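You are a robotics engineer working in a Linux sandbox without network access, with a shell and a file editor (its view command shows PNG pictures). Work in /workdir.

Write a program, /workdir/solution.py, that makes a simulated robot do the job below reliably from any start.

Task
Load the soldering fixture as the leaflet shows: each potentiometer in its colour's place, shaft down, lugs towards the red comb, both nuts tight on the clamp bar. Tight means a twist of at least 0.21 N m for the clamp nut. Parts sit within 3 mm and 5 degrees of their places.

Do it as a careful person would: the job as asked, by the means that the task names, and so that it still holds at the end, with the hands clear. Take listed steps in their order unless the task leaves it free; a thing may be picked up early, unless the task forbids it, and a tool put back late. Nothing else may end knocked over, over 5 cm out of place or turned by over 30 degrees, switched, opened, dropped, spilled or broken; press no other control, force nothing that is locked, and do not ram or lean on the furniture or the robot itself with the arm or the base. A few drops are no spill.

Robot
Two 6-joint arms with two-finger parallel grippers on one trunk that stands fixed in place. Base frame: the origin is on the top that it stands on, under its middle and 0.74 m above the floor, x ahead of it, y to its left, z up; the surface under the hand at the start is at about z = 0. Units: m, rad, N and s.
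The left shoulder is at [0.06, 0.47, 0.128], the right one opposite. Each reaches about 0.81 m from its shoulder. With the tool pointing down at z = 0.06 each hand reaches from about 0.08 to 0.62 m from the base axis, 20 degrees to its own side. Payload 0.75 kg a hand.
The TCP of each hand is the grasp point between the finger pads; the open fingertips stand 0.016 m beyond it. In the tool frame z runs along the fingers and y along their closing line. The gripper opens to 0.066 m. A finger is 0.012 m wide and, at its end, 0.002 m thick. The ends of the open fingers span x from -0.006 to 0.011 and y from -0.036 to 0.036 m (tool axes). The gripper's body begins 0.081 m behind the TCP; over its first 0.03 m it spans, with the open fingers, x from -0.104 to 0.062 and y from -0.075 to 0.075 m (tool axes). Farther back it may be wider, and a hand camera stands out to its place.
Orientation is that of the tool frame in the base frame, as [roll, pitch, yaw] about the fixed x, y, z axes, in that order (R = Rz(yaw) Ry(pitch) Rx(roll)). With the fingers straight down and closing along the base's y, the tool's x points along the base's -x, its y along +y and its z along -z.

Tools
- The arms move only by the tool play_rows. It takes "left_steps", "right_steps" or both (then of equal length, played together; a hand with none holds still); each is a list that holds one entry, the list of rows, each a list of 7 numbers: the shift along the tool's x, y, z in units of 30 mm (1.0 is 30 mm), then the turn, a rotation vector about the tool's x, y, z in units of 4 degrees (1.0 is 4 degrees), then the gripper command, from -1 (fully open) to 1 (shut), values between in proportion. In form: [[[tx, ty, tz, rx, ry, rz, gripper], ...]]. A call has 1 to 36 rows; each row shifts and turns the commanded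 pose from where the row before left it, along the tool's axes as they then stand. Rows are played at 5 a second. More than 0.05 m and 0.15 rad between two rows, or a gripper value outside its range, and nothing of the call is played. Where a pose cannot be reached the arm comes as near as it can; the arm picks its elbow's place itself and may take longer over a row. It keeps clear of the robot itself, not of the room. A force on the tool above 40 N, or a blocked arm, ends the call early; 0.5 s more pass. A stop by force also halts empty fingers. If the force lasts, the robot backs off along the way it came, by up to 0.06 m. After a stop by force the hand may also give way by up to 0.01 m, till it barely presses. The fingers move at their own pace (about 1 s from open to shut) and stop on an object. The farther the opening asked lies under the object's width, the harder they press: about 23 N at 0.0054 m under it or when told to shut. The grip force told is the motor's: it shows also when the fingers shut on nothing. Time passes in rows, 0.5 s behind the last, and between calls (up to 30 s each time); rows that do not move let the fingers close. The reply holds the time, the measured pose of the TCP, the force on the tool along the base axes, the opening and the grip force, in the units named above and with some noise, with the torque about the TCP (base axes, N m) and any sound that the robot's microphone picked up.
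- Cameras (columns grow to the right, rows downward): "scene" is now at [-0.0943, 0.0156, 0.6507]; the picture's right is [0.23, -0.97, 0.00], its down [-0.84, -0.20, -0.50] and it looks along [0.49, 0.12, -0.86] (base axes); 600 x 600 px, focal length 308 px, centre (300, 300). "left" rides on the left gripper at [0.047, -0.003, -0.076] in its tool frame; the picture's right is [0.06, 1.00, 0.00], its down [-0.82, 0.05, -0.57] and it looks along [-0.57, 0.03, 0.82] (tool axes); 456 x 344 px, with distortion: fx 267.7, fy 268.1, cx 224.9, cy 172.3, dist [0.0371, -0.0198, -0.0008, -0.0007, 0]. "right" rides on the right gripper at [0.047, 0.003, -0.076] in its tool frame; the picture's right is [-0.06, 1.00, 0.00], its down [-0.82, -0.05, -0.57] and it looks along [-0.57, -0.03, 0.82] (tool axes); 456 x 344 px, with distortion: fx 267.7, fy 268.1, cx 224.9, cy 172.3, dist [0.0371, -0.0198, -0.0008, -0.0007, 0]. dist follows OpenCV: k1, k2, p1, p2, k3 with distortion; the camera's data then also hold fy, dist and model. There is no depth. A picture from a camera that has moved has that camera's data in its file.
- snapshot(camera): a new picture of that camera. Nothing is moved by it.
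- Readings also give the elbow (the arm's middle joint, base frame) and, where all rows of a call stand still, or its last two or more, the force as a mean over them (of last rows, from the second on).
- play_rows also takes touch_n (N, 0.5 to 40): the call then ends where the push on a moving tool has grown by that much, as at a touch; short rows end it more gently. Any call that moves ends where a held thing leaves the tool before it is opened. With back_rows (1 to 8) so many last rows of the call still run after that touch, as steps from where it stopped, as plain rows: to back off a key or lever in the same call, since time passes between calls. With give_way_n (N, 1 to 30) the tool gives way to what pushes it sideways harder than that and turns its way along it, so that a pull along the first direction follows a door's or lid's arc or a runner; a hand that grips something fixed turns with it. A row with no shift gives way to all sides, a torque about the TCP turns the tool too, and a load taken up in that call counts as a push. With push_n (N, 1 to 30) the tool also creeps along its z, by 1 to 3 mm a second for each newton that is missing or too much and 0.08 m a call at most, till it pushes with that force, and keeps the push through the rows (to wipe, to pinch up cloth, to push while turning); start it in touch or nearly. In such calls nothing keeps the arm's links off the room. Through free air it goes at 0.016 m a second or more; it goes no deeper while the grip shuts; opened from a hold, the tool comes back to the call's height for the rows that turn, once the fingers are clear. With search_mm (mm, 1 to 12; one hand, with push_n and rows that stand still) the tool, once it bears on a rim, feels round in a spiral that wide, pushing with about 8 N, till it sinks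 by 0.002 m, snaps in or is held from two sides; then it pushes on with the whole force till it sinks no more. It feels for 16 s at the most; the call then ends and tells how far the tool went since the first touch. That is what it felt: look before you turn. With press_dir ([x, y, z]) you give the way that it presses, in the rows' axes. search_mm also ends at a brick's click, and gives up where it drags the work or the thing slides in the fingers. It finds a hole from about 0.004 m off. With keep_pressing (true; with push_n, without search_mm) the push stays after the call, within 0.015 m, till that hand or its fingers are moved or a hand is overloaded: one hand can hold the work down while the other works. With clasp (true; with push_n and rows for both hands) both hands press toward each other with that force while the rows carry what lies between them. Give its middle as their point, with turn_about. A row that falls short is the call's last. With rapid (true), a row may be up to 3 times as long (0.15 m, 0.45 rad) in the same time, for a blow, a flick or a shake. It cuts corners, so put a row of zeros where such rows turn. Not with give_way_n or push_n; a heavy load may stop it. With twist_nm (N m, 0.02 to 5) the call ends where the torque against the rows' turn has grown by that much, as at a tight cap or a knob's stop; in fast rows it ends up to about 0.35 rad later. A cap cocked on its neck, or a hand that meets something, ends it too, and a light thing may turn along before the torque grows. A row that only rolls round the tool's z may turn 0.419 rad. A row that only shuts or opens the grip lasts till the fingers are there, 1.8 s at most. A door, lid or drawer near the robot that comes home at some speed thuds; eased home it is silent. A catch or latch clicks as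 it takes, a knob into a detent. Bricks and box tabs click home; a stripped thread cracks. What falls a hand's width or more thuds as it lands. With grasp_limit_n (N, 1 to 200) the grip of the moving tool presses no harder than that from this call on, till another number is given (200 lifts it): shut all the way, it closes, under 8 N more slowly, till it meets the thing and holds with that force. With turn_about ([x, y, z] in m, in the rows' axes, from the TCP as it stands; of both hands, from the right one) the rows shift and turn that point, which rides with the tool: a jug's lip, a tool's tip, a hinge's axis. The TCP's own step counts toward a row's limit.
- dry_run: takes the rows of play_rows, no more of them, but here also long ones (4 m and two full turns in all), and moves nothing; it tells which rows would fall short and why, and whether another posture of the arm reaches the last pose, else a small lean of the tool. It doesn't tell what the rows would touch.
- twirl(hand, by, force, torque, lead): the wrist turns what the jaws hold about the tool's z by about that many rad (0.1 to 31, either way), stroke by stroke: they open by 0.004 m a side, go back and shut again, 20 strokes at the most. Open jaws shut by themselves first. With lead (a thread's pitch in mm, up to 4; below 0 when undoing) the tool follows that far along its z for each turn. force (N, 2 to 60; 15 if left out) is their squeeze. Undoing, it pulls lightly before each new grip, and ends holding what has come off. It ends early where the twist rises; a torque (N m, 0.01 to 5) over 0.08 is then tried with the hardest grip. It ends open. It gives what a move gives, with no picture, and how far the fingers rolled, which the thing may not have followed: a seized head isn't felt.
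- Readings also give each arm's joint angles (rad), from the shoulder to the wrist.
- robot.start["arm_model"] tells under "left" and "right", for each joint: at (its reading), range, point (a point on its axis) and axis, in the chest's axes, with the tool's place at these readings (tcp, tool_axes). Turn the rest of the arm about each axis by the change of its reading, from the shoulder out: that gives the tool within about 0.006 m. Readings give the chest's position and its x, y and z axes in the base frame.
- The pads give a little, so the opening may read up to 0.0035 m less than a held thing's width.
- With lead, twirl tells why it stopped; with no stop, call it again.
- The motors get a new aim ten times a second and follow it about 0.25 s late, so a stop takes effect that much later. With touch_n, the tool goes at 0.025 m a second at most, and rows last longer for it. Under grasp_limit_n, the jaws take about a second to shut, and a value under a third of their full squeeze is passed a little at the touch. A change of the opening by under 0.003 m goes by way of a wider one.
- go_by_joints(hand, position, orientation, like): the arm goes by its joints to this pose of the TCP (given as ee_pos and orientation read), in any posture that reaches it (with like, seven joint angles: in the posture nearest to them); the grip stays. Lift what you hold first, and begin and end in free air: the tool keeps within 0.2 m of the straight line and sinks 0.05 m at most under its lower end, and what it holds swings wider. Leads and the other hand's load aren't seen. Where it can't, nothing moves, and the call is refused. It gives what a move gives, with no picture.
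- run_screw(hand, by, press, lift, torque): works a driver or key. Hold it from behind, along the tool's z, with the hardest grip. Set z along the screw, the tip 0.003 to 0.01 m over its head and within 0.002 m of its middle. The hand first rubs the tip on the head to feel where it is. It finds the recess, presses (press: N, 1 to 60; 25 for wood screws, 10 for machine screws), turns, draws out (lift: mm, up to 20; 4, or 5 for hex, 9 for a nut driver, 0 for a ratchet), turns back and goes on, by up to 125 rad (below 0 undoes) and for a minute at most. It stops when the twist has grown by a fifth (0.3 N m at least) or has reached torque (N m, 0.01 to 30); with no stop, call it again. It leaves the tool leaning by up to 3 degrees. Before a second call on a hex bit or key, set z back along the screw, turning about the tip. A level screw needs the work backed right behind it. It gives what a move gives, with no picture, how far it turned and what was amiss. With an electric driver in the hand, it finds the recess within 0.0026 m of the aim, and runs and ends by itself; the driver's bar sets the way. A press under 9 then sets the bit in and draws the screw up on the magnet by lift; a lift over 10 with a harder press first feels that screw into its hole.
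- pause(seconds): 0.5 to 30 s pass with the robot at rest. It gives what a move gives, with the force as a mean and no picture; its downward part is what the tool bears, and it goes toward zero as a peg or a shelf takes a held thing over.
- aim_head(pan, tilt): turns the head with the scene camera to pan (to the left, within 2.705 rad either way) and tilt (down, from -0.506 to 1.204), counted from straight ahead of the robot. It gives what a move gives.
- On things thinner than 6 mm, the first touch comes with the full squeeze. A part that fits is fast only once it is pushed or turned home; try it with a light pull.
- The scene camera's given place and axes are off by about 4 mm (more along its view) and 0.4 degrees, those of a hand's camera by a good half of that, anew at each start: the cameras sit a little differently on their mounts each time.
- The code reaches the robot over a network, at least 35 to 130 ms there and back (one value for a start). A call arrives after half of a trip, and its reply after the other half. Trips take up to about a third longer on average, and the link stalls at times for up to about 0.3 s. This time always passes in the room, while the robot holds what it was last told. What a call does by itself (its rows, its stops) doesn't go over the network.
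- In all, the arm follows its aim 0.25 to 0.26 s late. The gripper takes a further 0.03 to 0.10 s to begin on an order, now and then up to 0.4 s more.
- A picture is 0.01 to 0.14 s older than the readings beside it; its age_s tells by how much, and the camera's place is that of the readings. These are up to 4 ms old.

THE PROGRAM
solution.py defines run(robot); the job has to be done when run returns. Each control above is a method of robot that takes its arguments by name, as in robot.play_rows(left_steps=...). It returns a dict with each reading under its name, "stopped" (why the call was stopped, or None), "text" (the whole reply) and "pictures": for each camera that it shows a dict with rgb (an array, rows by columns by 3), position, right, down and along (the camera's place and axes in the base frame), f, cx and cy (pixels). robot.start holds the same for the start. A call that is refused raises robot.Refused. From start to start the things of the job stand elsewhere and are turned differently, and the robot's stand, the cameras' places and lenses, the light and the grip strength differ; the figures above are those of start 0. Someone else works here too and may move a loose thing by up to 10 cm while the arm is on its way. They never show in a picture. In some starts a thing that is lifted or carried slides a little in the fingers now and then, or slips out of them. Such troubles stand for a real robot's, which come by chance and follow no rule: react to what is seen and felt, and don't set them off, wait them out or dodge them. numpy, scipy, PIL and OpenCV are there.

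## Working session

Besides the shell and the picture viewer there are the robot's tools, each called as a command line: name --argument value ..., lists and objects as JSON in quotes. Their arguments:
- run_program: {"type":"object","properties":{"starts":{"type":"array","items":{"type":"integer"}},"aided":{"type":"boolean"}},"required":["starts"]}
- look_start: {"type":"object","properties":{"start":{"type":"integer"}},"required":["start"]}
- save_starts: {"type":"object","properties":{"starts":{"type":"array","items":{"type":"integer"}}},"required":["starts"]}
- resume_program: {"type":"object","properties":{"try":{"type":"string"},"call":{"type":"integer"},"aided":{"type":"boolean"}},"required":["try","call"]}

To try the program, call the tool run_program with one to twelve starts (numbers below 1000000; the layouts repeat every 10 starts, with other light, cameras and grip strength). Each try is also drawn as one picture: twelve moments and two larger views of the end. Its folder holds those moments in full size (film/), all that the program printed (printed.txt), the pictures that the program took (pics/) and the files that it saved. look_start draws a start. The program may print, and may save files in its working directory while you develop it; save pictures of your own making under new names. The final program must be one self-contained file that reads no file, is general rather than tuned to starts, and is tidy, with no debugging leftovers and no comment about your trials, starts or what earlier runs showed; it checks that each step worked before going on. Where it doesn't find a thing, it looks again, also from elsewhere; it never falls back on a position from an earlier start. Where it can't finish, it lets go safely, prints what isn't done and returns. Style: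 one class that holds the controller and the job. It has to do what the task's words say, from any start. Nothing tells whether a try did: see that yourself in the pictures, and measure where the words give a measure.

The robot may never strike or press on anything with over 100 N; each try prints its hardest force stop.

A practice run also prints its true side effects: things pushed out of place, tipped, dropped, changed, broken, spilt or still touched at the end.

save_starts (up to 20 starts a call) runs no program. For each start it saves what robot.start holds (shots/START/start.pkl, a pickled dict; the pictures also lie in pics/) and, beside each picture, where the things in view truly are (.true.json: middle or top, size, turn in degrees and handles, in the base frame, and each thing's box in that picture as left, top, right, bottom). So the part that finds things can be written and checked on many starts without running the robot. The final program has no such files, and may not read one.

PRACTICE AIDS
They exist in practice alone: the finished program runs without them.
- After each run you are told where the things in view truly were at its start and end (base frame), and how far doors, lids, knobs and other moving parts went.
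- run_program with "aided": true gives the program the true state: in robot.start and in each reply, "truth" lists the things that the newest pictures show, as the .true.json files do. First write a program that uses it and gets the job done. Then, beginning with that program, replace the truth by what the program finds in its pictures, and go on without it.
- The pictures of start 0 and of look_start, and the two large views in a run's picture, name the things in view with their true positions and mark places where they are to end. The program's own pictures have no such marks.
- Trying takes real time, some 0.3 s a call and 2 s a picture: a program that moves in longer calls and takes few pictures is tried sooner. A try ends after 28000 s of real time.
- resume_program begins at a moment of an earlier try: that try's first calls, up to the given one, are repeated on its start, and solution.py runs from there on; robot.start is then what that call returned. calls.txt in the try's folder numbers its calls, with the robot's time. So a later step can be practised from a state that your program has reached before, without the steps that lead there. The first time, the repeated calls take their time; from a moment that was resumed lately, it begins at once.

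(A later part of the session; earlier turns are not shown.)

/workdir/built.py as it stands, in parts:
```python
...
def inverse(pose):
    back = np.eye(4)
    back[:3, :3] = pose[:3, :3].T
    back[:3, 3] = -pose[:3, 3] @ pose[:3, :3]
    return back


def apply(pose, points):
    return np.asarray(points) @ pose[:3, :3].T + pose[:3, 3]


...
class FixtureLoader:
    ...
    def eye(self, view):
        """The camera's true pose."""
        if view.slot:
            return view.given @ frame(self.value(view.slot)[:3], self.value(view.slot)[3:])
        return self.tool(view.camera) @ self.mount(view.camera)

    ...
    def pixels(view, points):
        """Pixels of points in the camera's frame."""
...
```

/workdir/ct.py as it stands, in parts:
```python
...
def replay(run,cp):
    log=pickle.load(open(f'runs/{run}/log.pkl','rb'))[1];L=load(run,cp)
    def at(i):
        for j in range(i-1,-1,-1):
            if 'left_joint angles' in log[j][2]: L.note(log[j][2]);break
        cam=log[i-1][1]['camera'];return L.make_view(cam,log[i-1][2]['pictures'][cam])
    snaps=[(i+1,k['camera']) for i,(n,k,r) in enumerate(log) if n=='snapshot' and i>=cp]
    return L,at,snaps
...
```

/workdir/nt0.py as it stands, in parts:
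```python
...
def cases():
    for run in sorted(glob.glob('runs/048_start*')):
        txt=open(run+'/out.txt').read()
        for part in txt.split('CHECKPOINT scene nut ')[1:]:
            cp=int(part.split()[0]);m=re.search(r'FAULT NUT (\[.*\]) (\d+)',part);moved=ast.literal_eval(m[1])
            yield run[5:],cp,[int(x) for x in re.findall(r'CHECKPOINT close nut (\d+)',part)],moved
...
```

```bash
cd /workdir && sed -n 291,528p src/50_handle.py
```

```text
                break
        return height

    def put_down(self, name, spot):
        """Sets a held part on the table."""
        hand, kind = self.things[name].hand, self.things[name].kind
        self.travel(hand, self.carrying(name, shift(z=0.03) @ spot))
        self.check_load(name, [hand, "scene"] if kind in BARS else [hand])
        self.line(hand, self.carrying(name, shift(z=5 * MM) @ spot))
        self.settle(hand, self.local_pose(name), shift(z=4 * MM) @ spot, [3, 3, 2, 0.7, 0.7, 0.7])
        if self.lower(name, spot) > 4 * MM:
            raise RuntimeError(f"the {kind} part met something on its way down")
        self.release(name, shift(*(self.pose(name) - spot)[:2, 3]) @ spot)

    def move_aside(self, name):
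        """Takes a loose part that is in the way to a free spot."""
        if name in self.unexamined():
            self.examine(name)
        rooms = {hand: self.room(hand, [name, *SIDE]) for hand in SIDE}
        move = self.stopover(name, self.takes(name, self.pose(name), rooms), rooms)
        if move := move or (name in BARS and self.drag(name, rooms)):
            self.carry_out(name, move)
        else:
            self.grab(name)

    def grab(self, name):
        """Sets aside a potentiometer that no exact grasp reaches, taken in any way that the fingers get round it."""
        kind, pose, options = self.things[name].kind, self.pose(name), []
        if kind not in COLOURS:
            raise RuntimeError(f"no hand can move the {kind} part")
        for hand, (middle, opening) in product(SIDE, ((BODY, 0.028), (BODY, 0.04), ((0, -0.005, 0.018), 0.05))):
            room, place = self.room(hand, SIDE), (*apply(pose, middle)[:2], apply(pose, BODY)[2] + 2.5 * MM)
            for heading, lean, tilt in product(range(0, 360, 15), range(-50, 51, 10), range(-30, 31, 15)):
                tool = tool_down(place, heading * DEG, lean * DEG) @ spin(x=tilt * DEG) @ shift(-2.6 * MM, 0, -12.5 * MM)
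                options.append((self.strain(hand, tool, opening, room) + 100 * opening + abs(tilt) / 10, hand, tool, opening))
        cost, hand, tool, opening = min(options, key=lambda option: option[0])
        if cost == np.inf:
            raise RuntimeError(f"no hand can get at a {kind} potentiometer")
        self.park(self.other(hand))
        self.travel(hand, shift(z=0.028) @ tool, opening)
        self.line(hand, tool, 0.008)
        self.settle(hand, np.eye(4), tool, [1, 1, 0.7, 2, 2, 2])
        self.grip(hand, 0)
        self.put(name, kind, inverse(self.tool(hand)) @ pose, [0] * 6, hand)
        self.recover()

    def set_aside(self, name):
        """Gets rid of a held part whose pose in the fingers is in doubt: feels it down onto a free spot, else where it is."""
        hand, kind = self.things[name].hand, self.things[name].kind
        self.lift(hand, max((0.1 if name in BARS else 0.078) - self.pose(name)[2, 3], 5 * MM))
        room, opening = self.room(hand), max(self.wide(name), self.arms[hand].opening + 0.011)

        def clear(tool):
            joints = [self.reach(hand, shift(z=height) @ tool) for height in (0, 0.03)]
            return all(q is not None and np.all(self.gaps(hand, q, room, opening) > (0.01, 0.005, 0.001)) for q in joints)

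        tools = sorted((self.carrying(name, spot) for spot in self.spots(name, hand)), key=lambda tool: lean_of(tool) > 45 * DEG)
        for tool in islice(filter(clear, tools), 3):
            with suppress(RuntimeError):
                self.travel(hand, shift(z=0.03) @ tool)
                break
        start = self.tool(hand)
        for depth in np.arange(0.004, self.lowest(kind, self.pose(name)) + 0.004, 0.004):
            if self.arms[hand].push < self.TOUCH:
                self.line(hand, shift(z=-depth) @ start, 0.005, touching=True)
        self.grip(hand, opening)
        self.forget(name)

    # ------------------------------------------------------------------ fitting a part

    def insert(self, name, step, seat):
        """Brings a held part over its pins or hole, dips it till it goes in and, but for a nut, lowers it to its seat."""
        cameras = ["left", "right", "scene"] if name in BARS else ["left"]
        tolerance = [0.3, 0.3, 1.2, 0.6, 0.25, 0.12] if name in BARS else [0.3, 0.3, 1.2, 0.7, 0.7, 0.7]

        def at(height, aside=(0, 0)):
            return shift(*aside, step.rise + height * MM) @ self.pose(step.base) @ seat

        self.travel("left", self.carrying(name, at(14)))
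        for attempt in range(9):
            if attempt % 3 == 0:
                if name in BARS:
                    self.face("right", apply(at(0), (STUD_X * MM * seat[0, 0], 0, 0)), 0.17, (30, 45, 60, 120, 135, 150),
                              (30, 20, 40, 50), ["plate", *BARS], anew=attempt > 0)
                self.check_load(name, cameras)
            aside = attempt // 3 * 0.8 * MM * np.array([np.cos(2.4 * attempt), np.sin(2.4 * attempt)])
            self.line("left", self.carrying(name, at(5, aside)), 0.005)
            self.check_load(name, cameras, swing=2.5 if attempt else 0.5)
            self.settle("left", self.local_pose(name), at(2.5, aside), tolerance)
            dip = 4 if step.kind == "nut" else 6 if step.kind in BARS else 5
            self.line("left", self.carrying(name, at(-dip, aside)), 0.003, touching=True)
            if self.went_in(name, at(0), cameras) and (step.kind == "nut" or self.lower(name, self.pose(step.base) @ seat) < 6 * MM):
                return
            self.line("left", self.carrying(name, at(10)), 0.005, touching=True)
        raise RuntimeError(f"{step.label} did not go in")

    def went_in(self, name, entry, cameras):
        """Whether a dipped part has entered: a nut its thread, a potentiometer its hole, a bar both its pins."""
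        miss = (self.pose(name) - entry)[:3, 3] / MM
        if self.things[name].kind == "nut":
            return np.hypot(*miss[:2]) < 1.6 and self.catch_thread()
        if name in BARS and miss[2] < -2.6:
            self.check_load(name, cameras, swing=1.5)
            return apply(inverse(entry) @ self.pose(name), np.outer(ENDS, (STUD_X, 0, 0)) * MM)[:, 2].max() < -2.2 * MM
        return miss[2] < -2.6 and self.arms["left"].push < 1.2 * self.TOUCH

    def sits(self, name, step, seat):
        """Whether a part is on a step's seat, as far as is known."""
        error = twist_of(inverse(self.pose(step.base) @ seat) @ self.pose(name))
        return np.all(np.abs(error) < in_units([2, 2, 2.2, 4, 4, 4.3]))

    def note_seated(self, name, step, seat):
        """Notes a part as on a step's seat, within the play that it has there."""
        spread = [0.5, 0.5, 1, 1.5, 1.5, 2] if step.kind in COLOURS else [0.4, 0.4, 0.5, 0.5, 0.15, 0.2]
        self.put(name, step.kind, self.pose(step.base) @ seat, spread)
        self.things[name].seated = self.things[name].examined = True
        step.part, step.seat = name, seat

    def unseat(self, step):
        """Notes that a step's part has to be looked at and loaded again."""
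        self.things[step.part].seated = self.things[step.part].examined = step.done = False
        step.part = None

    def seat(self, name, step, seat):
        """Lets go of a part on its seat and checks how it sits."""
        self.release(name, self.pose(step.base) @ seat)
        self.note_seated(name, step, seat)
        if self.look([self.view("left")], name).get(name, 0) < self.MATCH or not self.sits(name, step, seat):
            self.unseat(step)
            raise RuntimeError(f"{step.label} does not sit right")

    # ------------------------------------------------------------------ the nuts

    def catch_thread(self):
        """Gives a nut that is pressed on its stud a first stroke, and tries it with a light pull."""
        before = self.arms["left"].aim[5]
        self.roll("left", self.STROKE / 2)
        pressed = self.tool("left")
        self.line("left", shift(z=4.5 * MM) @ pressed, 0.003, touching=True)
        caught = (self.tool("left") - pressed)[2, 3] < 2 * MM or self.arms["left"].push < -2.5 * self.TOUCH
        if not caught:
            self.lift("left", 4 * MM)
            self.roll("left", before)
        return caught

    def note_nut(self, name, step, height):
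        """Notes a nut as standing on its stud, this far above the clamp bar."""
        step.part, step.seat = name, step.seats[0]
        self.put(name, "nut", self.pose(step.base) @ step.seat @ shift(z=height), [0.4, 0.4, 1, 0.3, 0.3, 0.05])
        self.things[name].seated = True

    def start_nut(self, name, step):
        """Notes a nut as having had its first stroke."""
        step.turned = self.STROKE
        self.note_nut(name, step, step.rise - 0.002)

    def drop_nut(self, step):
        """Notes that a nut is not on its stud after all."""
        self.forget(step.part)
        step.part = None
        for each in self.todo:
            each.done &= each is not step and each.kind != "twist"

    def nut_height(self, step):
        return (inverse(self.pose(step.base) @ step.seat) @ self.pose(step.part))[2, 3]

    def round_nut(self, step, above=0.0, heading=None):
        """The tool pose with the fingers round a nut on its stud, by default rolled as they are."""
        x, y = -self.tool("left")[:2, 0]
        centre = apply(self.pose(step.base) @ step.seat, (0, 0, self.nut_height(step) + 0.021 + above))
        return tool_down(centre, np.arctan2(y, x) if heading is None else heading)

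    def visit_nut(self, step):
        """Brings the open fingers over a nut on its stud and checks that the camera sees it there."""
        self.park("right")
        self.travel("left", self.round_nut(step, 0.028, -90 * DEG), self.wide(step.part))
        self.note_nut(step.part, step, self.nut_height(step))
        if self.look([self.view("left")], step.part).get(step.part, 0) < self.MATCH:
            self.drop_nut(step)
            raise RuntimeError(f"{step.label} is not on its stud")

    def grip_nut(self, step, turn):
        """Rolls the open fingers back for a turn of so many rad, well above the clamp bar, and shuts them on the nut."""
        self.line("left", self.round_nut(step, 0.006))
        self.roll("left", -turn / 2)
        self.line("left", self.round_nut(step, 0.001), 0.005)
        if self.settle("left", np.eye(4), self.round_nut(step), [0.7, 0.7, 1.2, 1, 1, 10]) > 4 * MM:
            raise RuntimeError(f"the fingers did not get round {step.label}")
        self.shut_on("left", WIDTH["nut"] * MM)

    def run_down(self, step):
        """Spins a nut down, stroke by stroke, till it is a turn or two above the clamp bar."""
        while step.turned < 2 * np.pi * (step.rise - 0.0026) / PITCH:
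            self.grip_nut(step, self.STROKE)
            step.turned += self.STROKE
            self.roll("left", self.STROKE / 2)
            self.grip("left", self.wide(step.part))
            self.note_nut(step.part, step, self.nut_height(step) - PITCH * self.STROKE / (2 * np.pi))
        self.lift("left", 0.028)

    def feel_stroke(self):
        """Turns a gripped nut in small steps. True once the wrist feels it tight; where the nut pries the fingers
        apart, they pass on no more, and less twist will do."""
        arm = self.arms["left"]
        narrowest, most = arm.opening, 0
        for angle in np.arange(arm.aim[5] + 0.22, self.STROKE / 2, 0.22):
            self.roll("left", angle)
            narrowest, most = min(narrowest, arm.opening), max(most, arm.twist)
            pried = (arm.opening - narrowest) / MM
            if most > self.TORQUE * (0.7 if pried > 0.8 else 0.83 if pried > 0.2 else 1):
                return True
            if narrowest < (WIDTH["nut"] - 3.3) * MM:
                break
        return False

    def tighten(self, step):
        """Turns a nut that has been run down till it is tight on the clamp bar. Returns how far the wrist rolled."""
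        self.visit_nut(step)
        self.note_nut(step.part, step, 0)
        for strokes in range(7):
            self.grip_nut(step, self.STROKE)
            tight = self.feel_stroke()
            self.grip("left", self.wide(step.part))
            if tight:
                return (strokes + 0.5) * self.STROKE + self.arms["left"].aim[5]
        raise RuntimeError(f"{step.label} does not get tight")

    def tighten_both(self, nuts):
        """Tightens the nuts in turn till one stays as it is. The first tips the bar, so it is eased for the second."""
        self.tighten(nuts[0])
        self.grip_nut(nuts[0], -self.EASING)
        self.roll("left", -self.EASING / 2)
        self.grip("left", self.wide(nuts[0].part))
        for count in range(1, 8):
            self.lift("left", 0.028)
            if self.tighten(nuts[count % 2]) < 1.2 and count > 2:
                return self.lift("left", 0.028)
        raise RuntimeError("the nuts do not stay tight")
```

```bash
cd /workdir && cat src/60_job.py src/30_motion.py
```

```text
    # ------------------------------------------------------------------ the job

    @staticmethod
    def steps():
        """The leaflet's steps: the part, what it sits on and how, the height at which it enters, the tool's most lean."""
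        def step(label, kind, base, place, rise, yaws=(0,), lean=30):
            seats = [frame(np.multiply(place, MM), (0, 0, yaw * DEG)) for yaw in yaws]
            return SimpleNamespace(label=label, kind=kind, base=base, seats=seats, rise=rise * MM, lean=lean,
                                   part=None, seat=None, turned=0, done=False)
        clamp_seat, stud = NEST_TOP + POT_TOP - SHAFT, STUD_TOP - PLATE_TOP
        nut_seat = clamp_seat + CLAMP_TOP
        listed = [step("the nest bar", "nest", "plate", (0, 0, PLATE_TOP), stud),
                  step("the comb", "comb", "plate", (0, PIN_Y, PLATE_TOP), PIN_TOP - PLATE_TOP, (0, 180))]
        listed += [step(f"the {colour} potentiometer for place {k + 1}", colour, "nest", (x, 0, NEST_TOP - SHAFT), SHAFT, lean=50)
                   for colour in COLOURS for k, x in enumerate(PLACES_X) if PLACE_COLOURS[k] == colour]
        listed.append(step("the clamp bar", "clamp", "nest", (0, 0, clamp_seat), stud - clamp_seat, (0, 180)))
        left, right = (step(f"the {side} nut", "nut", "nest", (-s * STUD_X, 0, nut_seat), stud - nut_seat, range(0, 360, 90), 0)
                       for side, s in SIDE.items())
        return listed + [left, right, SimpleNamespace(label="tightening the nuts", kind="twist", nuts=(right, left), done=False)]

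    def open_step(self):
        return next((step for step in self.todo if not step.done), None)

    def find_fixture(self):
        """Finds the fixture and all about it, if need be with the arms out of the way and the head turned."""
        start = self.note(self.robot.start)
        for hand in SIDE:
            self.fit_fingers(self.make_view(hand, start["pictures"][hand]))
        view = self.make_view("scene", start["pictures"]["scene"])
        gazes = [(0.25, 0.85), (-0.15, 1.05), (0.65, 1.05), (0.25, 1.05)]
        while not self.find_block(view, "plate"):
            if not gazes:
                raise RuntimeError("the fixture's plate is not in sight")
            self.park_both()
            pan, tilt = gazes.pop()
            self.note(self.robot.aim_head(pan=pan, tilt=tilt))
            view = self.view("scene")
        self.put("plate", "plate", self.pose("plate"), [0] * 6)
        self.find_leaflet(view)
        self.find_block(view, "rack")
        self.park_both()
        self.survey()

    def loose(self, *kinds):
        return [name for name in self.named(*kinds) if not self.things[name].seated]

    def tries(self, name):
        """How often a part has been gone for where it lies."""
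        return sum(np.linalg.norm(place - self.pose(name)[:2, 3]) < 0.03 for place in self.tried)

    def choose(self, kind):
        """The loose part of a kind to take next: one that lies on the fixture, else one little tried and near."""
        if not self.loose(kind):
            self.seek(kind)
        name = min(self.loose(kind), key=lambda name: (self.tries(name) - 2 * self.on_fixture(name),
                                                       np.linalg.norm((self.pose(name) - self.tool("left"))[:2, 3])))
        self.tried.append(self.pose(name)[:2, 3])
        return name

    def fetch(self, step):
        """Takes up a part for a step, by way of the table if it must be turned over or handed across."""
        name = None
        for _ in range(10):
            if name not in self.things:
                name = self.choose(step.kind)
            if name in self.unexamined():
                self.examine(name)
            if move := self.plan(name, step):
                self.carry_out(name, move)
                if move.seat is not None:
                    return name, move.seat
            elif not (other := self.blocker(name, step)):
                self.grab(name)
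            elif other in self.unexamined():
                self.examine(other)
            elif self.things[other].kind == step.kind and not self.tries(other):
                name = other
            else:
                self.move_aside(other)
        raise RuntimeError(f"{step.label} does not come to hand")

    def adopt(self, step):
        """Takes a loose part that a close look shows to sit on this step's seat as loaded."""
        for name in self.loose(step.kind):
            if name in self.things and (name in BARS or self.on_fixture(name)):
                if name in self.unexamined():
                    self.examine(name)
                for seat in step.seats:
                    if self.sits(name, step, seat):
                        self.note_seated(name, step, seat)
                        return True
        return False

    def load(self, step):
        """Does one step, or what is left of it."""
        if not step.part and not self.loose(step.kind):
            self.seek(step.kind)
        if step.kind == "nut" and step.part:
            self.visit_nut(step)
        elif step.kind == "nut" or not self.adopt(step):
            self.clear_fixture(step)
            name, seat = self.fetch(step)
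            self.insert(name, step, seat)
            if step.kind == "nut":
                self.start_nut(name, step)
                self.grip("left", self.wide(name))
            else:
                self.seat(name, step, seat)
        if step.kind == "nut":
            self.run_down(step)
        step.done = True

    def inspect(self, *kinds):
        """The steps of these kinds whose parts, seen from close by along the fixture, do not sit right."""
        steps, best = [step for step in self.todo if step.kind in kinds], Counter()
        for step in steps:
            self.note_seated(step.part, step, step.seat)
        self.park("right")
        for x in (-95, 0, 95):
            self.face("left", apply(self.pose("plate"), (x * MM, 0, 0.04)), 0.16, (0, -30, 30, -60), skip=list(self.things))
            best |= self.look([self.view("left")])
        return [step for step in steps if best[step.part] < self.MATCH or not self.sits(step.part, step, step.seat)]

    def on_fixture(self, name):
        x, y, _ = apply(inverse(self.pose("plate")) @ self.pose(name), self.shapes[self.things[name].kind].cloud).T / MM
        return np.any((np.abs(x) < 158) & (-76 < y) & (y < 22))

    def clear_fixture(self, step):
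        """Takes loose parts that have come to lie on the fixture to the table, the highest first, but for those that
        this step uses. Before the clamp bar covers the potentiometers, it checks them all."""
        for name in sorted(self.loose(*set(WIDTH) - ({step.kind} - {"clamp"})), key=lambda name: -self.pose(name)[2, 3]):
            if name in self.things and self.on_fixture(name):
                self.move_aside(name)
        if step.kind == "clamp" and (wrong := self.inspect(*COLOURS)):
            for each in wrong:
                self.unseat(each)
            raise RuntimeError(f"{wrong[0].label} does not sit right")

    def free_hand(self, hand):
        """After a trouble: opens an empty hand, sets down what a hand still holds, and lifts it clear."""
        arm, name = self.arms[hand], self.load_of(hand)
        if name and arm.opening < 5 * MM:
            self.forget(name)
        elif name:
            self.set_aside(name)
        if arm.grip > 0.99:
            self.grip(hand, max(arm.opening + 0.008, 0.025))
        if (low := 0.11 - self.tool(hand)[2, 3]) > 0:
            self.lift(hand, low)

    def recover(self):
        """Frees both hands and looks over the bench anew."""
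        self.note(self.robot.pause(seconds=1))
        for hand in SIDE:
            self.free_hand(hand)
        self.park_both()
        self.survey()

    def advance(self):
        """Does the next thing that is open."""
        step = self.open_step()
        if self.uncalibrated:
            self.calibrate(self.uncalibrated[0])
            self.uncalibrated.pop(0)
        elif step.kind == "twist":
            self.tighten_both(step.nuts)
            step.done = True
        else:
            self.load(step)

    def work(self):
        """The whole job. A trouble is met by freeing the hands, looking again and going on from what is found."""
        troubles, upset = defaultdict(list), False
        self.find_fixture()
        while self.open_step() and len(self.setbacks) < 10:
            try:
                if upset:
                    self.recover()
                upset = False
                self.advance()
            except (RuntimeError, self.robot.Refused) as trouble:
                print("trouble:", trouble)
                troubles[sum(step.done for step in self.todo)].append(self.goal)
                upset = True
            self.setbacks = troubles[sum(step.done for step in self.todo)]
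        if not self.open_step():
            for step in self.inspect("clamp", "nut"):
                step.done = False

    def finish(self):
        """Leaves the hands empty and clear, and tells what is not done."""
        for action, hand in product((self.free_hand, self.park), ("right", "left")):
            try:
                action(hand)
            except (RuntimeError, self.robot.Refused) as trouble:
                print("trouble:", trouble)
        undone = dict.fromkeys(step.label for step in self.todo if not step.done)
        print("Not done: " + ", ".join(undone) if undone else "The fixture is loaded and both nuts are tight.")


def run(robot):
    loader = FixtureLoader(robot)
    try:
        loader.work()
    except (RuntimeError, robot.Refused) as trouble:
        print("trouble:", trouble)
    loader.finish()
    # ------------------------------------------------------------------ moving

    def note(self, reply):
        """Takes in a reply's readings; the fine TCP position sharpens the coarsely rounded angles."""
        for hand, arm in self.arms.items():
            q = arm.signs * np.array(reply[hand + "_joint angles"])[arm.joints]
            read, tcp, twists = self.read_pose(reply, hand), self.links(hand, q)[-1], self.joint_twists(hand, q)
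            rows = np.vstack([12 * (twists[:3] + np.cross(twists[3:].T, tcp[:3, 3]).T), twists[3:], np.eye(6)])
            misses = np.r_[12 * (read - tcp)[:3, 3], turn_of(read @ inverse(tcp)), np.zeros(6)]
            arm.q = q + np.linalg.lstsq(rows, misses, rcond=None)[0]
            arm.opening, arm.push = reply[hand + "_opening"], reply[hand + "_wrist_force"][2]
            arm.twist = reply[hand + "_wrist_torque"][2]
        return reply

    def play(self, hand, aims):
        """Commands these joint angles, one set a row; a row that would be too long is split. False if rows fell short."""
        arm = self.arms[hand]
        rows, ends, whole = [], [], True
        for aim in aims:
            start = ends[-1] if ends else arm.aim
            step = inverse(self.links(hand, start)[-1]) @ self.links(hand, aim)[-1]
            parts = int(max(np.linalg.norm(step[:3, 3]) / 0.046, np.linalg.norm(turn_of(step)) / 0.14)) + 1
            if np.array_equal(aim[:5], start[:5]):
                parts = int(abs(aim[5] - start[5]) / 0.4) + 1
            for part in range(1, parts + 1):
                before = ends[-1] if ends else arm.aim
                ends.append(start + (aim - start) * part / parts)
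                step = inverse(self.links(hand, before)[-1]) @ self.links(hand, ends[-1])[-1]
                rows.append(np.r_[step[:3, 3] / 0.03, turn_of(step) / (4 * DEG), arm.grip].round(9).tolist())
        for first in range(0, len(rows), 36):
            reply = self.note(self.robot.play_rows(**{hand + "_steps": [rows[first:first + 36]]}))
            arm.aim = ends[first:first + 36][-1]
            if reply["stopped"] or "out of reach" in reply["text"]:
                self.guess_aim(hand)
                whole = False
            if reply["stopped"]:
                raise RuntimeError(f"the {hand} arm stopped: {reply['stopped']}")
        return whole

    def guess_aim(self, hand):
        """Notes that the arm's aim is known only roughly, as after a stop."""
        arm = self.arms[hand]
        arm.aim = arm.q - (self.lag(hand, arm.q, True) + self.lag(hand, arm.q, False)) / 2
        arm.aim_known = False

    def regain_aim(self, hand):
        """Gives the arm an aim that is known exactly, about where it is; for free air."""
        arm = self.arms[hand]
        self.guess_aim(hand)
        pose = self.links(hand, arm.aim)[-1]
        readings = np.zeros(7)
        readings[arm.joints] = arm.signs * arm.aim
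        self.note(self.robot.go_by_joints(hand=hand, position=pose[:3, 3].tolist(), like=readings.tolist(),
                                          orientation=Rotation.from_matrix(pose[:3, :3]).as_euler("xyz").tolist()))
        arm.aim_known = True

    def lag(self, hand, q, rising):
        """How far each joint comes to rest off its aim, by the way that it came; the shoulder's grows with its load."""
        _, shoulder, elbow, _, wrist, tcp = self.links(hand, np.r_[0, q[1:]])
        lever = np.dot((0.3, 0.45, 0.25), [link[0, 3] - shoulder[0, 3] for link in (elbow, wrist, tcp)])
        sag = np.eye(6)[1] * max(lever, 0.08)
        weight = np.array([0, 0.008, 0.014, 0, 0, 0]) * (self.load_of(hand) == "nest")
        return self.arms[hand].learnt + weight + np.where(rising, self.RISING_LAG + 0.015 * sag, self.FALLING_LAG + 0.108 * sag)

    def slack(self, hand):
        """How far each joint's aim has to go before the joint turns back."""
        return self.lag(hand, self.arms[hand].q, False) - self.lag(hand, self.arms[hand].q, True)

    def glide(self, hand, path, touching=False):
        """Drives the joints along a path of one set of angles a row, and learns their lag unless they may touch."""
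        arm = self.arms[hand]
        q, aim, rising, slack = arm.q, arm.aim, arm.rising, self.slack(hand)
        aims, moved = [], np.zeros(6, bool)
        for goal in path:
            moving = np.abs(goal - q) > np.where((goal > q) == rising, 1e-4, 0.05 * slack)
            turning = moving & ((goal > q) != rising)
            rising = rising ^ turning
            if turning.any():
                aim = np.where(turning, q - self.lag(hand, q, rising), aim)
                aims.append(aim)
            q = np.where(moving, goal, q)
            aim = np.where(moving, q - self.lag(hand, q, rising), aim)
            aims.append(aim)
            moved |= moving
        arm.rising = rising
        whole = self.play(hand, aims)
        if not touching and np.linalg.norm((self.tool(hand) - self.tool(hand, q))[:3, 3]) > 0.022:
            raise RuntimeError(f"the {hand} hand did not get where it was sent")
        if whole and not touching and arm.push < self.TOUCH:
            surprise = moved * (arm.q - arm.aim - self.lag(hand, arm.q, rising))
            arm.learnt = arm.learnt + 0.5 * np.clip(surprise, -0.02, 0.02)

    def line(self, hand, pose, pace=0.012, touching=False):
        """Moves the tool straight to a pose nearby."""
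        start = self.tool(hand)
        step, turn = (pose - start)[:3, 3], turn_of(inverse(start) @ pose)
        rows = max(np.linalg.norm(step), 0.15 * np.linalg.norm(turn)) / pace
        path = [self.joints_for(hand, shift(*share * step) @ start @ frame(turn=share * turn)) for share in ramp(rows)]
        if any(q is None for q in path):
            raise RuntimeError(f"the {hand} hand cannot reach along a line")
        self.glide(hand, path, touching)

    def lift(self, hand, height):
        """Raises the arm's aim straight up, wherever it lies, as far as the arm reaches and its links stay clear."""
        arm, room = self.arms[hand], self.room(hand)
        start, least = self.links(hand, arm.aim)[-1], min(self.gaps(hand, arm.aim, room, arm.opening)[0], 6 * MM) - 2 * MM
        aims = (self.solve(hand, shift(z=share * height) @ start) for share in ramp(height / 0.01))
        self.play(hand, takewhile(lambda aim: aim is not None and self.gaps(hand, aim, room, arm.opening)[0] > least, aims))

    def roll(self, hand, angle):
        """Rolls the wrist briskly to this angle of its joint."""
        arm = self.arms[hand]
        arm.rising = np.r_[arm.rising[:5], angle > arm.aim[5]]
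        self.play(hand, [np.r_[arm.aim[:5], angle]])

    def grip(self, hand, opening):
        """Opens the fingers so far, or shuts them for an opening of zero."""
        arm = self.arms[hand]
        arm.grip = 1 - 2 * opening / FULL_OPENING
        self.play(hand, [arm.aim])

    def rates(self, hand, key):
        """How each joint moves a frame that rides on the tool, in that frame's axes."""
        to_key = inverse(self.tool(hand) @ key) @ self.footing(hand)
        return adjoint(to_key) @ self.joint_twists(hand, self.arms[hand].q + self.value(hand)[:6])

    def correction(self, hand, key, goal, tolerance):
        """Joint steps that bring a frame on the tool to a goal. A joint stays if moving it would blur more than
        it mends, as after a turn back."""
        arm, slack, scale = self.arms[hand], self.slack(hand), in_units(tolerance)
        rows = self.rates(hand, key) / scale[:, None]
        wanted = twist_of(inverse(self.tool(hand) @ key) @ goal) / scale
        options = []
        for used in map(np.array, product((False, True), repeat=6)):
            step = np.zeros(6)
            step[used] = np.linalg.lstsq(rows[:, used], wanted, rcond=None)[0]
            blur = used * np.where((step > 0) == arm.rising, 8e-4, 1.2e-3 + 0.06 * slack)
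            options.append((np.sum((wanted - rows @ step) ** 2) + np.sum((rows * blur) ** 2) + used.any(), step))
        return min(options, key=lambda option: option[0])[1]

    def settle(self, hand, key, goal, tolerance):
        """Nudges the joints till a frame on the tool is about at a goal. Returns how far off it stays."""
        for count in range(10):
            step, miss = self.correction(hand, key, goal, tolerance), np.linalg.norm((self.tool(hand) @ key - goal)[:3, 3])
            if not step.any() or self.arms[hand].push > 2 * self.TOUCH or miss < (count - 3) * 0.9 * MM or count == 9:
                return miss
            self.glide(hand, [self.arms[hand].q + step])
```

```bash
cd /workdir && cat nt0.py; echo ------; cat ct.py; echo ------; cat drop3.py; echo -----; cat drop4.py; echo -----; cat full.py; echo ----; cat build.py; echo ----; cat ed.py
```

```text
exec(open('ct.py').read().split("if __name__")[0])
import ast,functools
def cases():
    for run in sorted(glob.glob('runs/048_start*')):
        txt=open(run+'/out.txt').read()
        for part in txt.split('CHECKPOINT scene nut ')[1:]:
            cp=int(part.split()[0]);m=re.search(r'FAULT NUT (\[.*\]) (\d+)',part);moved=ast.literal_eval(m[1])
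            yield run[5:],cp,[int(x) for x in re.findall(r'CHECKPOINT close nut (\d+)',part)],moved
def fix(L):
    L.handled={'nut'};return L
if __name__=='__main__':
  for run,cp,close,moved in cases():
    L,at,_=replay(run,cp);fix(L);v=at(cp)
    for n in L.named('nut'): L.forget(n)
    rgb, shown, cells = L.plan_view(v, 0.011, L.named(*COLOURS))
    light = np.where(shown, rgb.max(axis=2), np.median(rgb[shown]))
    radius = np.hypot(*np.meshgrid(*[np.arange(-26, 27, 2)] * 2))
    inner, ring = radius < 12.5, np.abs(radius - 22) < 3.5
    score = cv2.filter2D(np.log(light + 8), -1, ring / ring.sum() - inner / inner.sum(), borderType=cv2.BORDER_REPLICATE)
    score = np.pad(score[13:-13, 13:-13], 13);out=[]
    while score.max()>0.25:
        s=score.max();row, column = np.unravel_index(score.argmax(), score.shape);cv2.circle(score, (int(column), int(row)), 12, 0, -1)
        patch = light[row - 13:row + 14, column - 13:column + 14]
        out.append('%.2f@%d,%d r%.2f/%.2f%s'%(s,*cells[row,column,:2]*1e3,np.percentile(patch[inner], 88)/np.percentile(patch[ring], 30),np.percentile(patch[inner], 40)/np.percentile(patch[ring], 30),'' if L.on_bench(cells[row,column]) else 'off'))
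    print(run[9:],cp,len(close),[(np.round(np.array(c)*1e3).astype(int).tolist(),t) for c,y,t in moved],' | '.join(out))
------
exec(open('cpl.py').read())
import time,re
def replay(run,cp):
    log=pickle.load(open(f'runs/{run}/log.pkl','rb'))[1];L=load(run,cp)
    def at(i):
        for j in range(i-1,-1,-1):
            if 'left_joint angles' in log[j][2]: L.note(log[j][2]);break
        cam=log[i-1][1]['camera'];return L.make_view(cam,log[i-1][2]['pictures'][cam])
    snaps=[(i+1,k['camera']) for i,(n,k,r) in enumerate(log) if n=='snapshot' and i>=cp]
    return L,at,snaps
def show(L,name): return f"q{L.quarter(name)} {apply(L.pose(name),(0,0,HEIGHT[name]*MM/2))*1e3} {Rotation.from_matrix(L.pose(name)[:3,:3]).as_euler('xyz')/DEG}"
if __name__=='__main__':
  for run,cp in (('049_start67',504),('049_start64',565),('049_start64',579)):
    L,at,snaps=replay(run,cp);print(run,snaps[:3],show(L,'clamp'))
    v=at(snaps[0][0])
    for skip in (['clamp'],['plate',*BARS]):
        s,p=L.best_pattern(v,'clamp',0.0112,skip);print('  pattern',skip,round(s,2),mm(p))
    views=[v]
    for c,_ in snaps[1:3]:
        if len(views)>1: L.keep(views[-1])
        views.append(at(c));L.look(views[-1:])
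    b=L.belief()
    for how in ('as is','unmasked'):
        L.come_back(b)
        if how=='unmasked': L.put('clamp','clamp',shift(z=-0.0112)@p,[0]*6)
        t=time.time();r=L.identify_bar(views,'clamp');print('  ',how,r,show(L,'clamp'),round(time.time()-t))
------
RESUME=None
def attempt(L,f,*a):
    try: f(*a); return True
    except (RuntimeError, L.robot.Refused) as e: print('trouble:',e); return False
def nut_truth(L):
    t=L.robot.snapshot(camera='scene')['truth'];t=t['things'] if isinstance(t,dict) else t
    return [x for x in t if 'clamp nut' in x['name']]
def closeups(L,old):
    new=nut_truth(L);L.checkpoint('scene nut')
    moved=[x for x in new if all(np.linalg.norm(np.subtract(x['centre'],o['centre']))>0.004 for o in old)]
    print('FAULT NUT',[(x['centre'],x['yaw'],x['tilt']) for x in moved],len(new))
    for x in moved[:1]:
        for k in range(2):
            if attempt(L,lambda: L.face('left',np.array(x['centre']),0.145,skip=L.named(*COLOURS,'nut'),anew=bool(k))):
                L.look([L.view('left')]);L.checkpoint('close nut')
    L.park_both()
def experiment(L):
    rng=np.random.default_rng(int(abs(L.robot.start['pictures']['scene']['position'][0])*1e6))
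    nuts=[s for s in L.todo if s.kind=='nut'];L.todo=L.todo[:2];Dev.inspect=lambda *k:[]
    L.faults={'nest':[rng.uniform(5,17)],'comb':[rng.uniform(3,14)]}
    attempt(L,L.work)
    if not L.open_step():
        L.setbacks=[];L.park_both()
        for step in nuts:
            old=nut_truth(L);L.faults={'nut':[rng.uniform(1.5,8)]}
            def go():
                name,seat=L.fetch(step);L.travel('left',L.carrying(name,shift(z=step.rise+0.014)@L.pose('nest')@seat))
                for _ in range(9): L.play('left',[L.arms['left'].aim]*5)
            attempt(L,go);L.robot.slip=None;attempt(L,L.recover);attempt(L,closeups,L,old)
    L.finish()
-----
RESUME=None
def experiment(L):
    rng=np.random.default_rng(int(abs(L.robot.start['pictures']['scene']['position'][0])*1e6))
    L.faults={'clamp':[rng.uniform(3,16)],('green','blue')[rng.integers(2)]:[rng.uniform(1,7)]}
    print('wall',time.strftime('%X'),L.faults)
    try: L.work()
    except (RuntimeError, L.robot.Refused) as e: print('trouble:',e)
    L.finish();print('wall',time.strftime('%X'))
-----
RESUME=None
def experiment(L):
    print('wall',time.strftime('%X'))
    try: L.work()
    except (RuntimeError, L.robot.Refused) as e: print('trouble:',e)
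    L.finish();print('wall',time.strftime('%X'))
----
import sys,glob
s=''.join(open(f).read() for f in sorted(glob.glob('/workdir/src/[0-9]*.py')))
for f in sys.argv[1:]: s+='\n'+open(f).read()
compile(s,'s','exec');open('/workdir/solution.py','w').write(s)
----
def sub(f,a,b,n=1):
    f='/workdir/src/'+f if '/' not in f else f
    s=open(f).read();assert a in s,(f,a);open(f,'w').write(s.replace(a,b) if n==0 else s.replace(a,b,n))

def cut(f,a,b,new):
    f='/workdir/src/'+f;s=open(f).read();i=s.index(a);j=s.index(b,i) if b else len(s);open(f,'w').write(s[:i]+new+s[j:])
```

```bash
cd /workdir && cat dev.py; cat cpl.py; cat tile2.py
```

```text
# ---------------------------------------------------------------- development only
import pickle, time, os, traceback, functools
np.set_printoptions(precision=2, suppress=True, linewidth=200)
class Recorder:
    def __init__(self, robot, start=None, calls=0):
        self._r = robot; self.log = []; self.start = start or robot.start; self.Refused = robot.Refused; self.calls = calls; self.t = 0; self.last = robot.start; self.slip = None
    def __getattr__(self, name):
        f = getattr(self._r, name)
        def call(**k):
            self.calls += 1; hit = False
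            if name == 'play_rows' and self.slip and self.slip[0] + '_steps' in k:
                hand, when, width = self.slip; rows = [list(x) for x in k[hand + '_steps'][0]]; i = max(int((when - self.t) / 0.2), 0)
                if i < len(rows) and rows[i][6] > 0.99:
                    rows = (rows + [[0] * 6 + [1]] * 8)[:i + 7][-36:] if i + 7 <= 36 else rows[:29] + [[0] * 6 + [1]] * 7; i = len(rows) - 7
                    for x in rows[i:i + 3]: x[6] = 1 - 2 * (width + 0.0015) / 0.066
                    for x in rows[i + 4:]: x[:6] = [0] * 6
                    k = {hand + '_steps': [rows]}; hit = True; self.slip = None
            try: r = f(**k)
            except self.Refused as e:
                self.log.append((name, k, {'refused': str(e)})); print('REFUSED', name, e); raise
            if hit: r = dict(r, stopped='FAULT: the held thing left the tool'); print('FAULT at', r[hand + '_ee_pos'], r[hand + '_opening'])
            self.t = r.get('t', self.t)
            if 't' in r: self.last = r
            if r.get('stopped') or name == 'twirl' or 'sound' in r.get('text', '') or 'heard' in r.get('text', ''):
                print('   !!', name, [l for l in r['text'].splitlines() if not l.startswith(('left_', 'right_', 'chest', 'head', 'left joints', 'right joints'))])
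            self.log.append((name, k, r)); return r
        return call
    def save(self):
        pickle.dump((self.start, self.log), open('log.pkl', 'wb'))
def overlay(L, view, sc=2):
    im = cv2.resize((255*(view.rgb.clip(0,255)/255)**0.7).astype(np.uint8)[...,::-1], None, fx=sc, fy=sc, interpolation=cv2.INTER_CUBIC)
    for e in L.edges:
        if e.view is view:
            for i, p in enumerate(e.pixel):
                ok = e.trust[i] > 0.2 and abs(e.miss[i]) < e.rough[i]
                cv2.circle(im, tuple(np.int32(((p+.5)*sc-.5)*16).tolist()), 12, (0,255,0) if ok else (0,0,255), -1, cv2.LINE_AA, 4)
    return im
def mm(T): 
    t = twist_of(T); return ' '.join(f'{v:.2f}' for v in np.r_[t[:3]*1e3, t[3:]/DEG])
class Dev(FixtureLoader):
    fits = 0
    def say(self, *a): print(f'[{self.robot.calls} {self.robot.t:.0f}s]', *a, flush=True)
    def view(self, camera):
        v = super().view(camera); v.call = self.robot.calls; return v
    def fit(self, views, names, *s):
        before = {h: self.tool(h) for h in SIDE}; loc = {n: self.local_pose(n) for n in names if self.things[n].hand}
        m = super().fit(views, names, *s); self.fits += 1
        cams = [v.camera for v in views]
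        self.say('  fit', self.fits, cams, {k: round(float(x), 2) for k, x in m.items()},
                 *[f'd{h[0]} {mm(inverse(before[h]) @ self.tool(h))}' for h in SIDE if h in cams],
                 *[f'| in hand {mm(inverse(p) @ self.local_pose(n))}' for n, p in loc.items() if 'finger' not in n])
        for v in views: cv2.imwrite(f'f{self.fits:03d}_{v.camera}.jpg', overlay(self, v), [cv2.IMWRITE_JPEG_QUALITY, 88])
        return m
    def glide(self, hand, path, touching=False):
        super().glide(hand, path, touching)
        self.say('  glide', hand[0], len(path), 'touch' if touching else '', 'dq', (self.arms[hand].q - path[-1])*1e3, 'miss mm', ((self.tool(hand) - self.tool(hand, path[-1]))[:3, 3])*1e3, 'F', self.robot.last[hand + '_wrist_force'])
    def settle(self, hand, key, goal, tolerance):
        r = super().settle(hand, key, goal, tolerance); self.say(' settled', mm(inverse(goal) @ self.tool(hand) @ key)); return r
    def line(self, hand, pose, pace=0.012, touching=False):
        super().line(hand, pose, pace, touching); n = self.load_of(hand)
        if touching and n: self.say(' touched', n, mm(inverse(pose @ self.local_pose(n)) @ self.pose(n)), 'z', round(self.pose(n)[2, 3]*1e3, 1), 'push', self.arms[hand].push)
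    def release(self, name, pose):
        self.say('release', name, mm(inverse(pose) @ self.pose(name))); super().release(name, pose)
    def grip(self, hand, opening):
        super().grip(hand, opening); self.say('  grip', hand, opening, self.arms[hand].opening, self.robot.last[hand + '_grip_force'])
    def plan(self, name, step, skip=()):
        t = time.time(); m = super().plan(name, step, skip)
        if m is None or skip: self.say('plan', name, skip, bool(m), round(time.time() - t, 1)); return m
        self.to_seat = m.seat is not None
        self.say('plan', name, mm(self.pose(name)), m.hand, 'grasp', mm(m.grasp.pose), 'seat' if m.seat is not None else 'spot ' + mm(m.spot) if m.spot is not None else f'DRAG {m.way}' if m.way is not None else 'TURN', round(time.time() - t, 1)); return m
    def meeting(self, name):
        t = time.time(); p, k = super().meeting(name); self.say('MEETING', mm(p), 'grasp', mm(grasps(name)[k].pose), round(time.time() - t, 1)); return p, k
    def identify_bar(self, views, name):
        r = super().identify_bar(views, name); self.say('identify', name, r, 'q', self.quarter(name), apply(self.pose(name), (0, 0, HEIGHT[name] * MM / 2)) * 1e3, Rotation.from_matrix(self.pose(name)[:3, :3]).as_euler('xyz') / DEG); return r
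    def best_pattern(self, view, kind, height, skip):
        s, p = super().best_pattern(view, kind, height, skip); self.say('  pattern', view.camera, kind, round(s, 2), mm(p)); return s, p
    def route(self, hand, goal, margin, scatter):
        t = time.time(); r = super().route(hand, goal, margin, scatter)
        self.say('  route', hand, margin, r and len(r), self.tool(hand, goal)[:3, 3]*1e3, goal, round(time.time() - t, 1)); return r
    faults = None
    def clasp(self, hand, name, grasp):
        super().clasp(hand, name, grasp); kind = self.things[name].kind
        if self.faults and self.faults.get(kind) and getattr(self, 'to_seat', 0) and self.tool(hand)[2, 3] < 0.06:
            self.robot.slip = (hand, self.robot.t + self.faults[kind].pop(0), self.arms[hand].opening + 0.0008)
    def went_in(self, name, entry, cameras):
        self.robot.slip = None; return super().went_in(name, entry, cameras)
    def checkpoint(self, tag):
        d = {k: v for k, v in self.__dict__.items() if k not in ('robot', 'shapes', 'surface', 'edges')}
        pickle.dump((self.robot.start, self.robot.calls, d), open(f'cp_{self.robot.calls}.pkl', 'wb')); self.say('CHECKPOINT', tag, self.robot.calls)
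    def advance(self):
        self.checkpoint('advance %d' % sum(s.done for s in self.todo)); self.robot.save(); super().advance()
    def recover(self):
        self.checkpoint('recover'); self.robot.save(); super().recover()
    def find_fixture(self):
        if 'plate' not in self.things: super().find_fixture()
    def blocker(self, name, step):
        r = super().blocker(name, step); self.say('BLOCKER', name, r); return r
    def catch_thread(self):
        r = super().catch_thread(); self.say('CATCH', r); return r
    def feel_stroke(self):
        n = len(self.robot.log); r = super().feel_stroke()
        self.say('STROKE', r, ' '.join('%.2f/%.1f' % (x['left_wrist_torque'][2], x['left_opening']*1e3) for _, _, x in self.robot.log[n:])); return r
    def sits(self, name, step, seat):
        r = super().sits(name, step, seat); self.say('SITS', name, r, mm(inverse(self.pose(step.base) @ seat) @ self.pose(name))); return r
    def survey(self):
        super().survey(); self.say('SURVEY', {n: (self.pose(n)[:3, 3]*1e3).round().tolist() for n, t in self.things.items() if not t.seated})
    def identify(self, views, name):
        r = super().identify(views, name); self.say('identify', name, r, mm(self.pose(name))); return r
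def revive(robot, path):
    start, calls, d = pickle.load(open(path, 'rb')); R = Recorder(robot, start, calls); L = Dev(R); L.__dict__.update(d); return L
def run(robot):
    import sys, contextlib
    with open('out.txt', 'w') as f, contextlib.redirect_stdout(f):
        L = revive(robot, RESUME(robot) if callable(RESUME) else RESUME) if RESUME else Dev(Recorder(robot))
        try: experiment(L)
        except Exception: print(traceback.format_exc())
        L.robot.save()
    print(''.join(l[:110].rstrip() + '\n' for l in open('out.txt') if l.startswith(('trouble', 'Not done', 'The fix', 'Traceback', 'REFUSED', 'FAULT')))[-700:])
import pickle,sys,glob,numpy as np
from types import SimpleNamespace
src=''.join(open(f).read() for f in sorted(glob.glob('/workdir/src/[0-9]*.py')))
open('/workdir/built.py','w').write(src)
exec(compile(src,'/workdir/built.py','exec'))
np.set_printoptions(precision=2,suppress=True,linewidth=200)
def mm(T):
    t=twist_of(T);return ' '.join(f'{v:.1f}' for v in np.r_[t[:3]*1e3,t[3:]/DEG])
def load(run,cp):
    start,calls,d=pickle.load(open(glob.glob(f'/workdir/runs/{run}/cp_{cp}.pkl')[0],'rb'))
    L=FixtureLoader(SimpleNamespace(start=start));d.pop("tries",0);d.__setitem__("setbacks",[]) if isinstance(d["setbacks"],int) else 0;L.__dict__.update(d);return L
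import sys,cv2,numpy as np
# tile2.py cols run:call[:camera] ...  raw pictures by call number
import pickle,functools
@functools.lru_cache(1)
def lg(run): return pickle.load(open(f'runs/{run}/log.pkl','rb'))[1]
cols=int(sys.argv[1]);ims=[]
for a in sys.argv[2:]:
    run,c=a.split(':');run=run.replace('_','_start');p=lg(run)[int(c)-1][2]['pictures'];p=next(iter(p.values()))
    im=cv2.resize((255*(p['rgb']/255)**0.7).astype(np.uint8)[...,::-1],(456,344),interpolation=cv2.INTER_AREA);cv2.putText(im,a,(5,15),0,0.5,(0,255,255),1);ims.append(im)
while len(ims)%cols: ims.append(ims[0]*0)
cv2.imwrite('tmp.jpg',np.vstack([np.hstack(ims[i:i+cols]) for i in range(0,len(ims),cols)]))
```

```bash
cd /workdir && cp -r src src_050_pre && cat > nt1.py <<'EOF'
exec(open('nt0.py').read().split("if __name__=='__main__':\n  for run,cp,close")[0])
ims=[]
for run,cp,close,moved in cases():
    if not moved or len(close)<2: continue
    c,y,t=moved[0]
    for k in close:
        L,at,_=replay(run,k);v=at(k)
        p=L.pixels(v,apply(inverse(L.eye(v)),np.array(c)))
        im=cv2.getRectSubPix(np.float32(v.rgb),(100,100),tuple(p))
        im=cv2.resize((255*(im.clip(0,255)/255)**0.5).astype(np.uint8)[...,::-1],(200,200),interpolation=cv2.INTER_CUBIC)
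        cv2.putText(im,f'{run[9:]}:{k} t{t} z{c[2]*1e3:.0f}',(3,12),0,0.45,(0,255,255),1);ims.append(im)
print(len(ims))
while len(ims)%6: ims.append(ims[0]*0)
cv2.imwrite('tmp.jpg',np.vstack([np.hstack(ims[i:i+6]) for i in range(0,len(ims),6)]))
EOF
python nt1.py
```

```text
28
```

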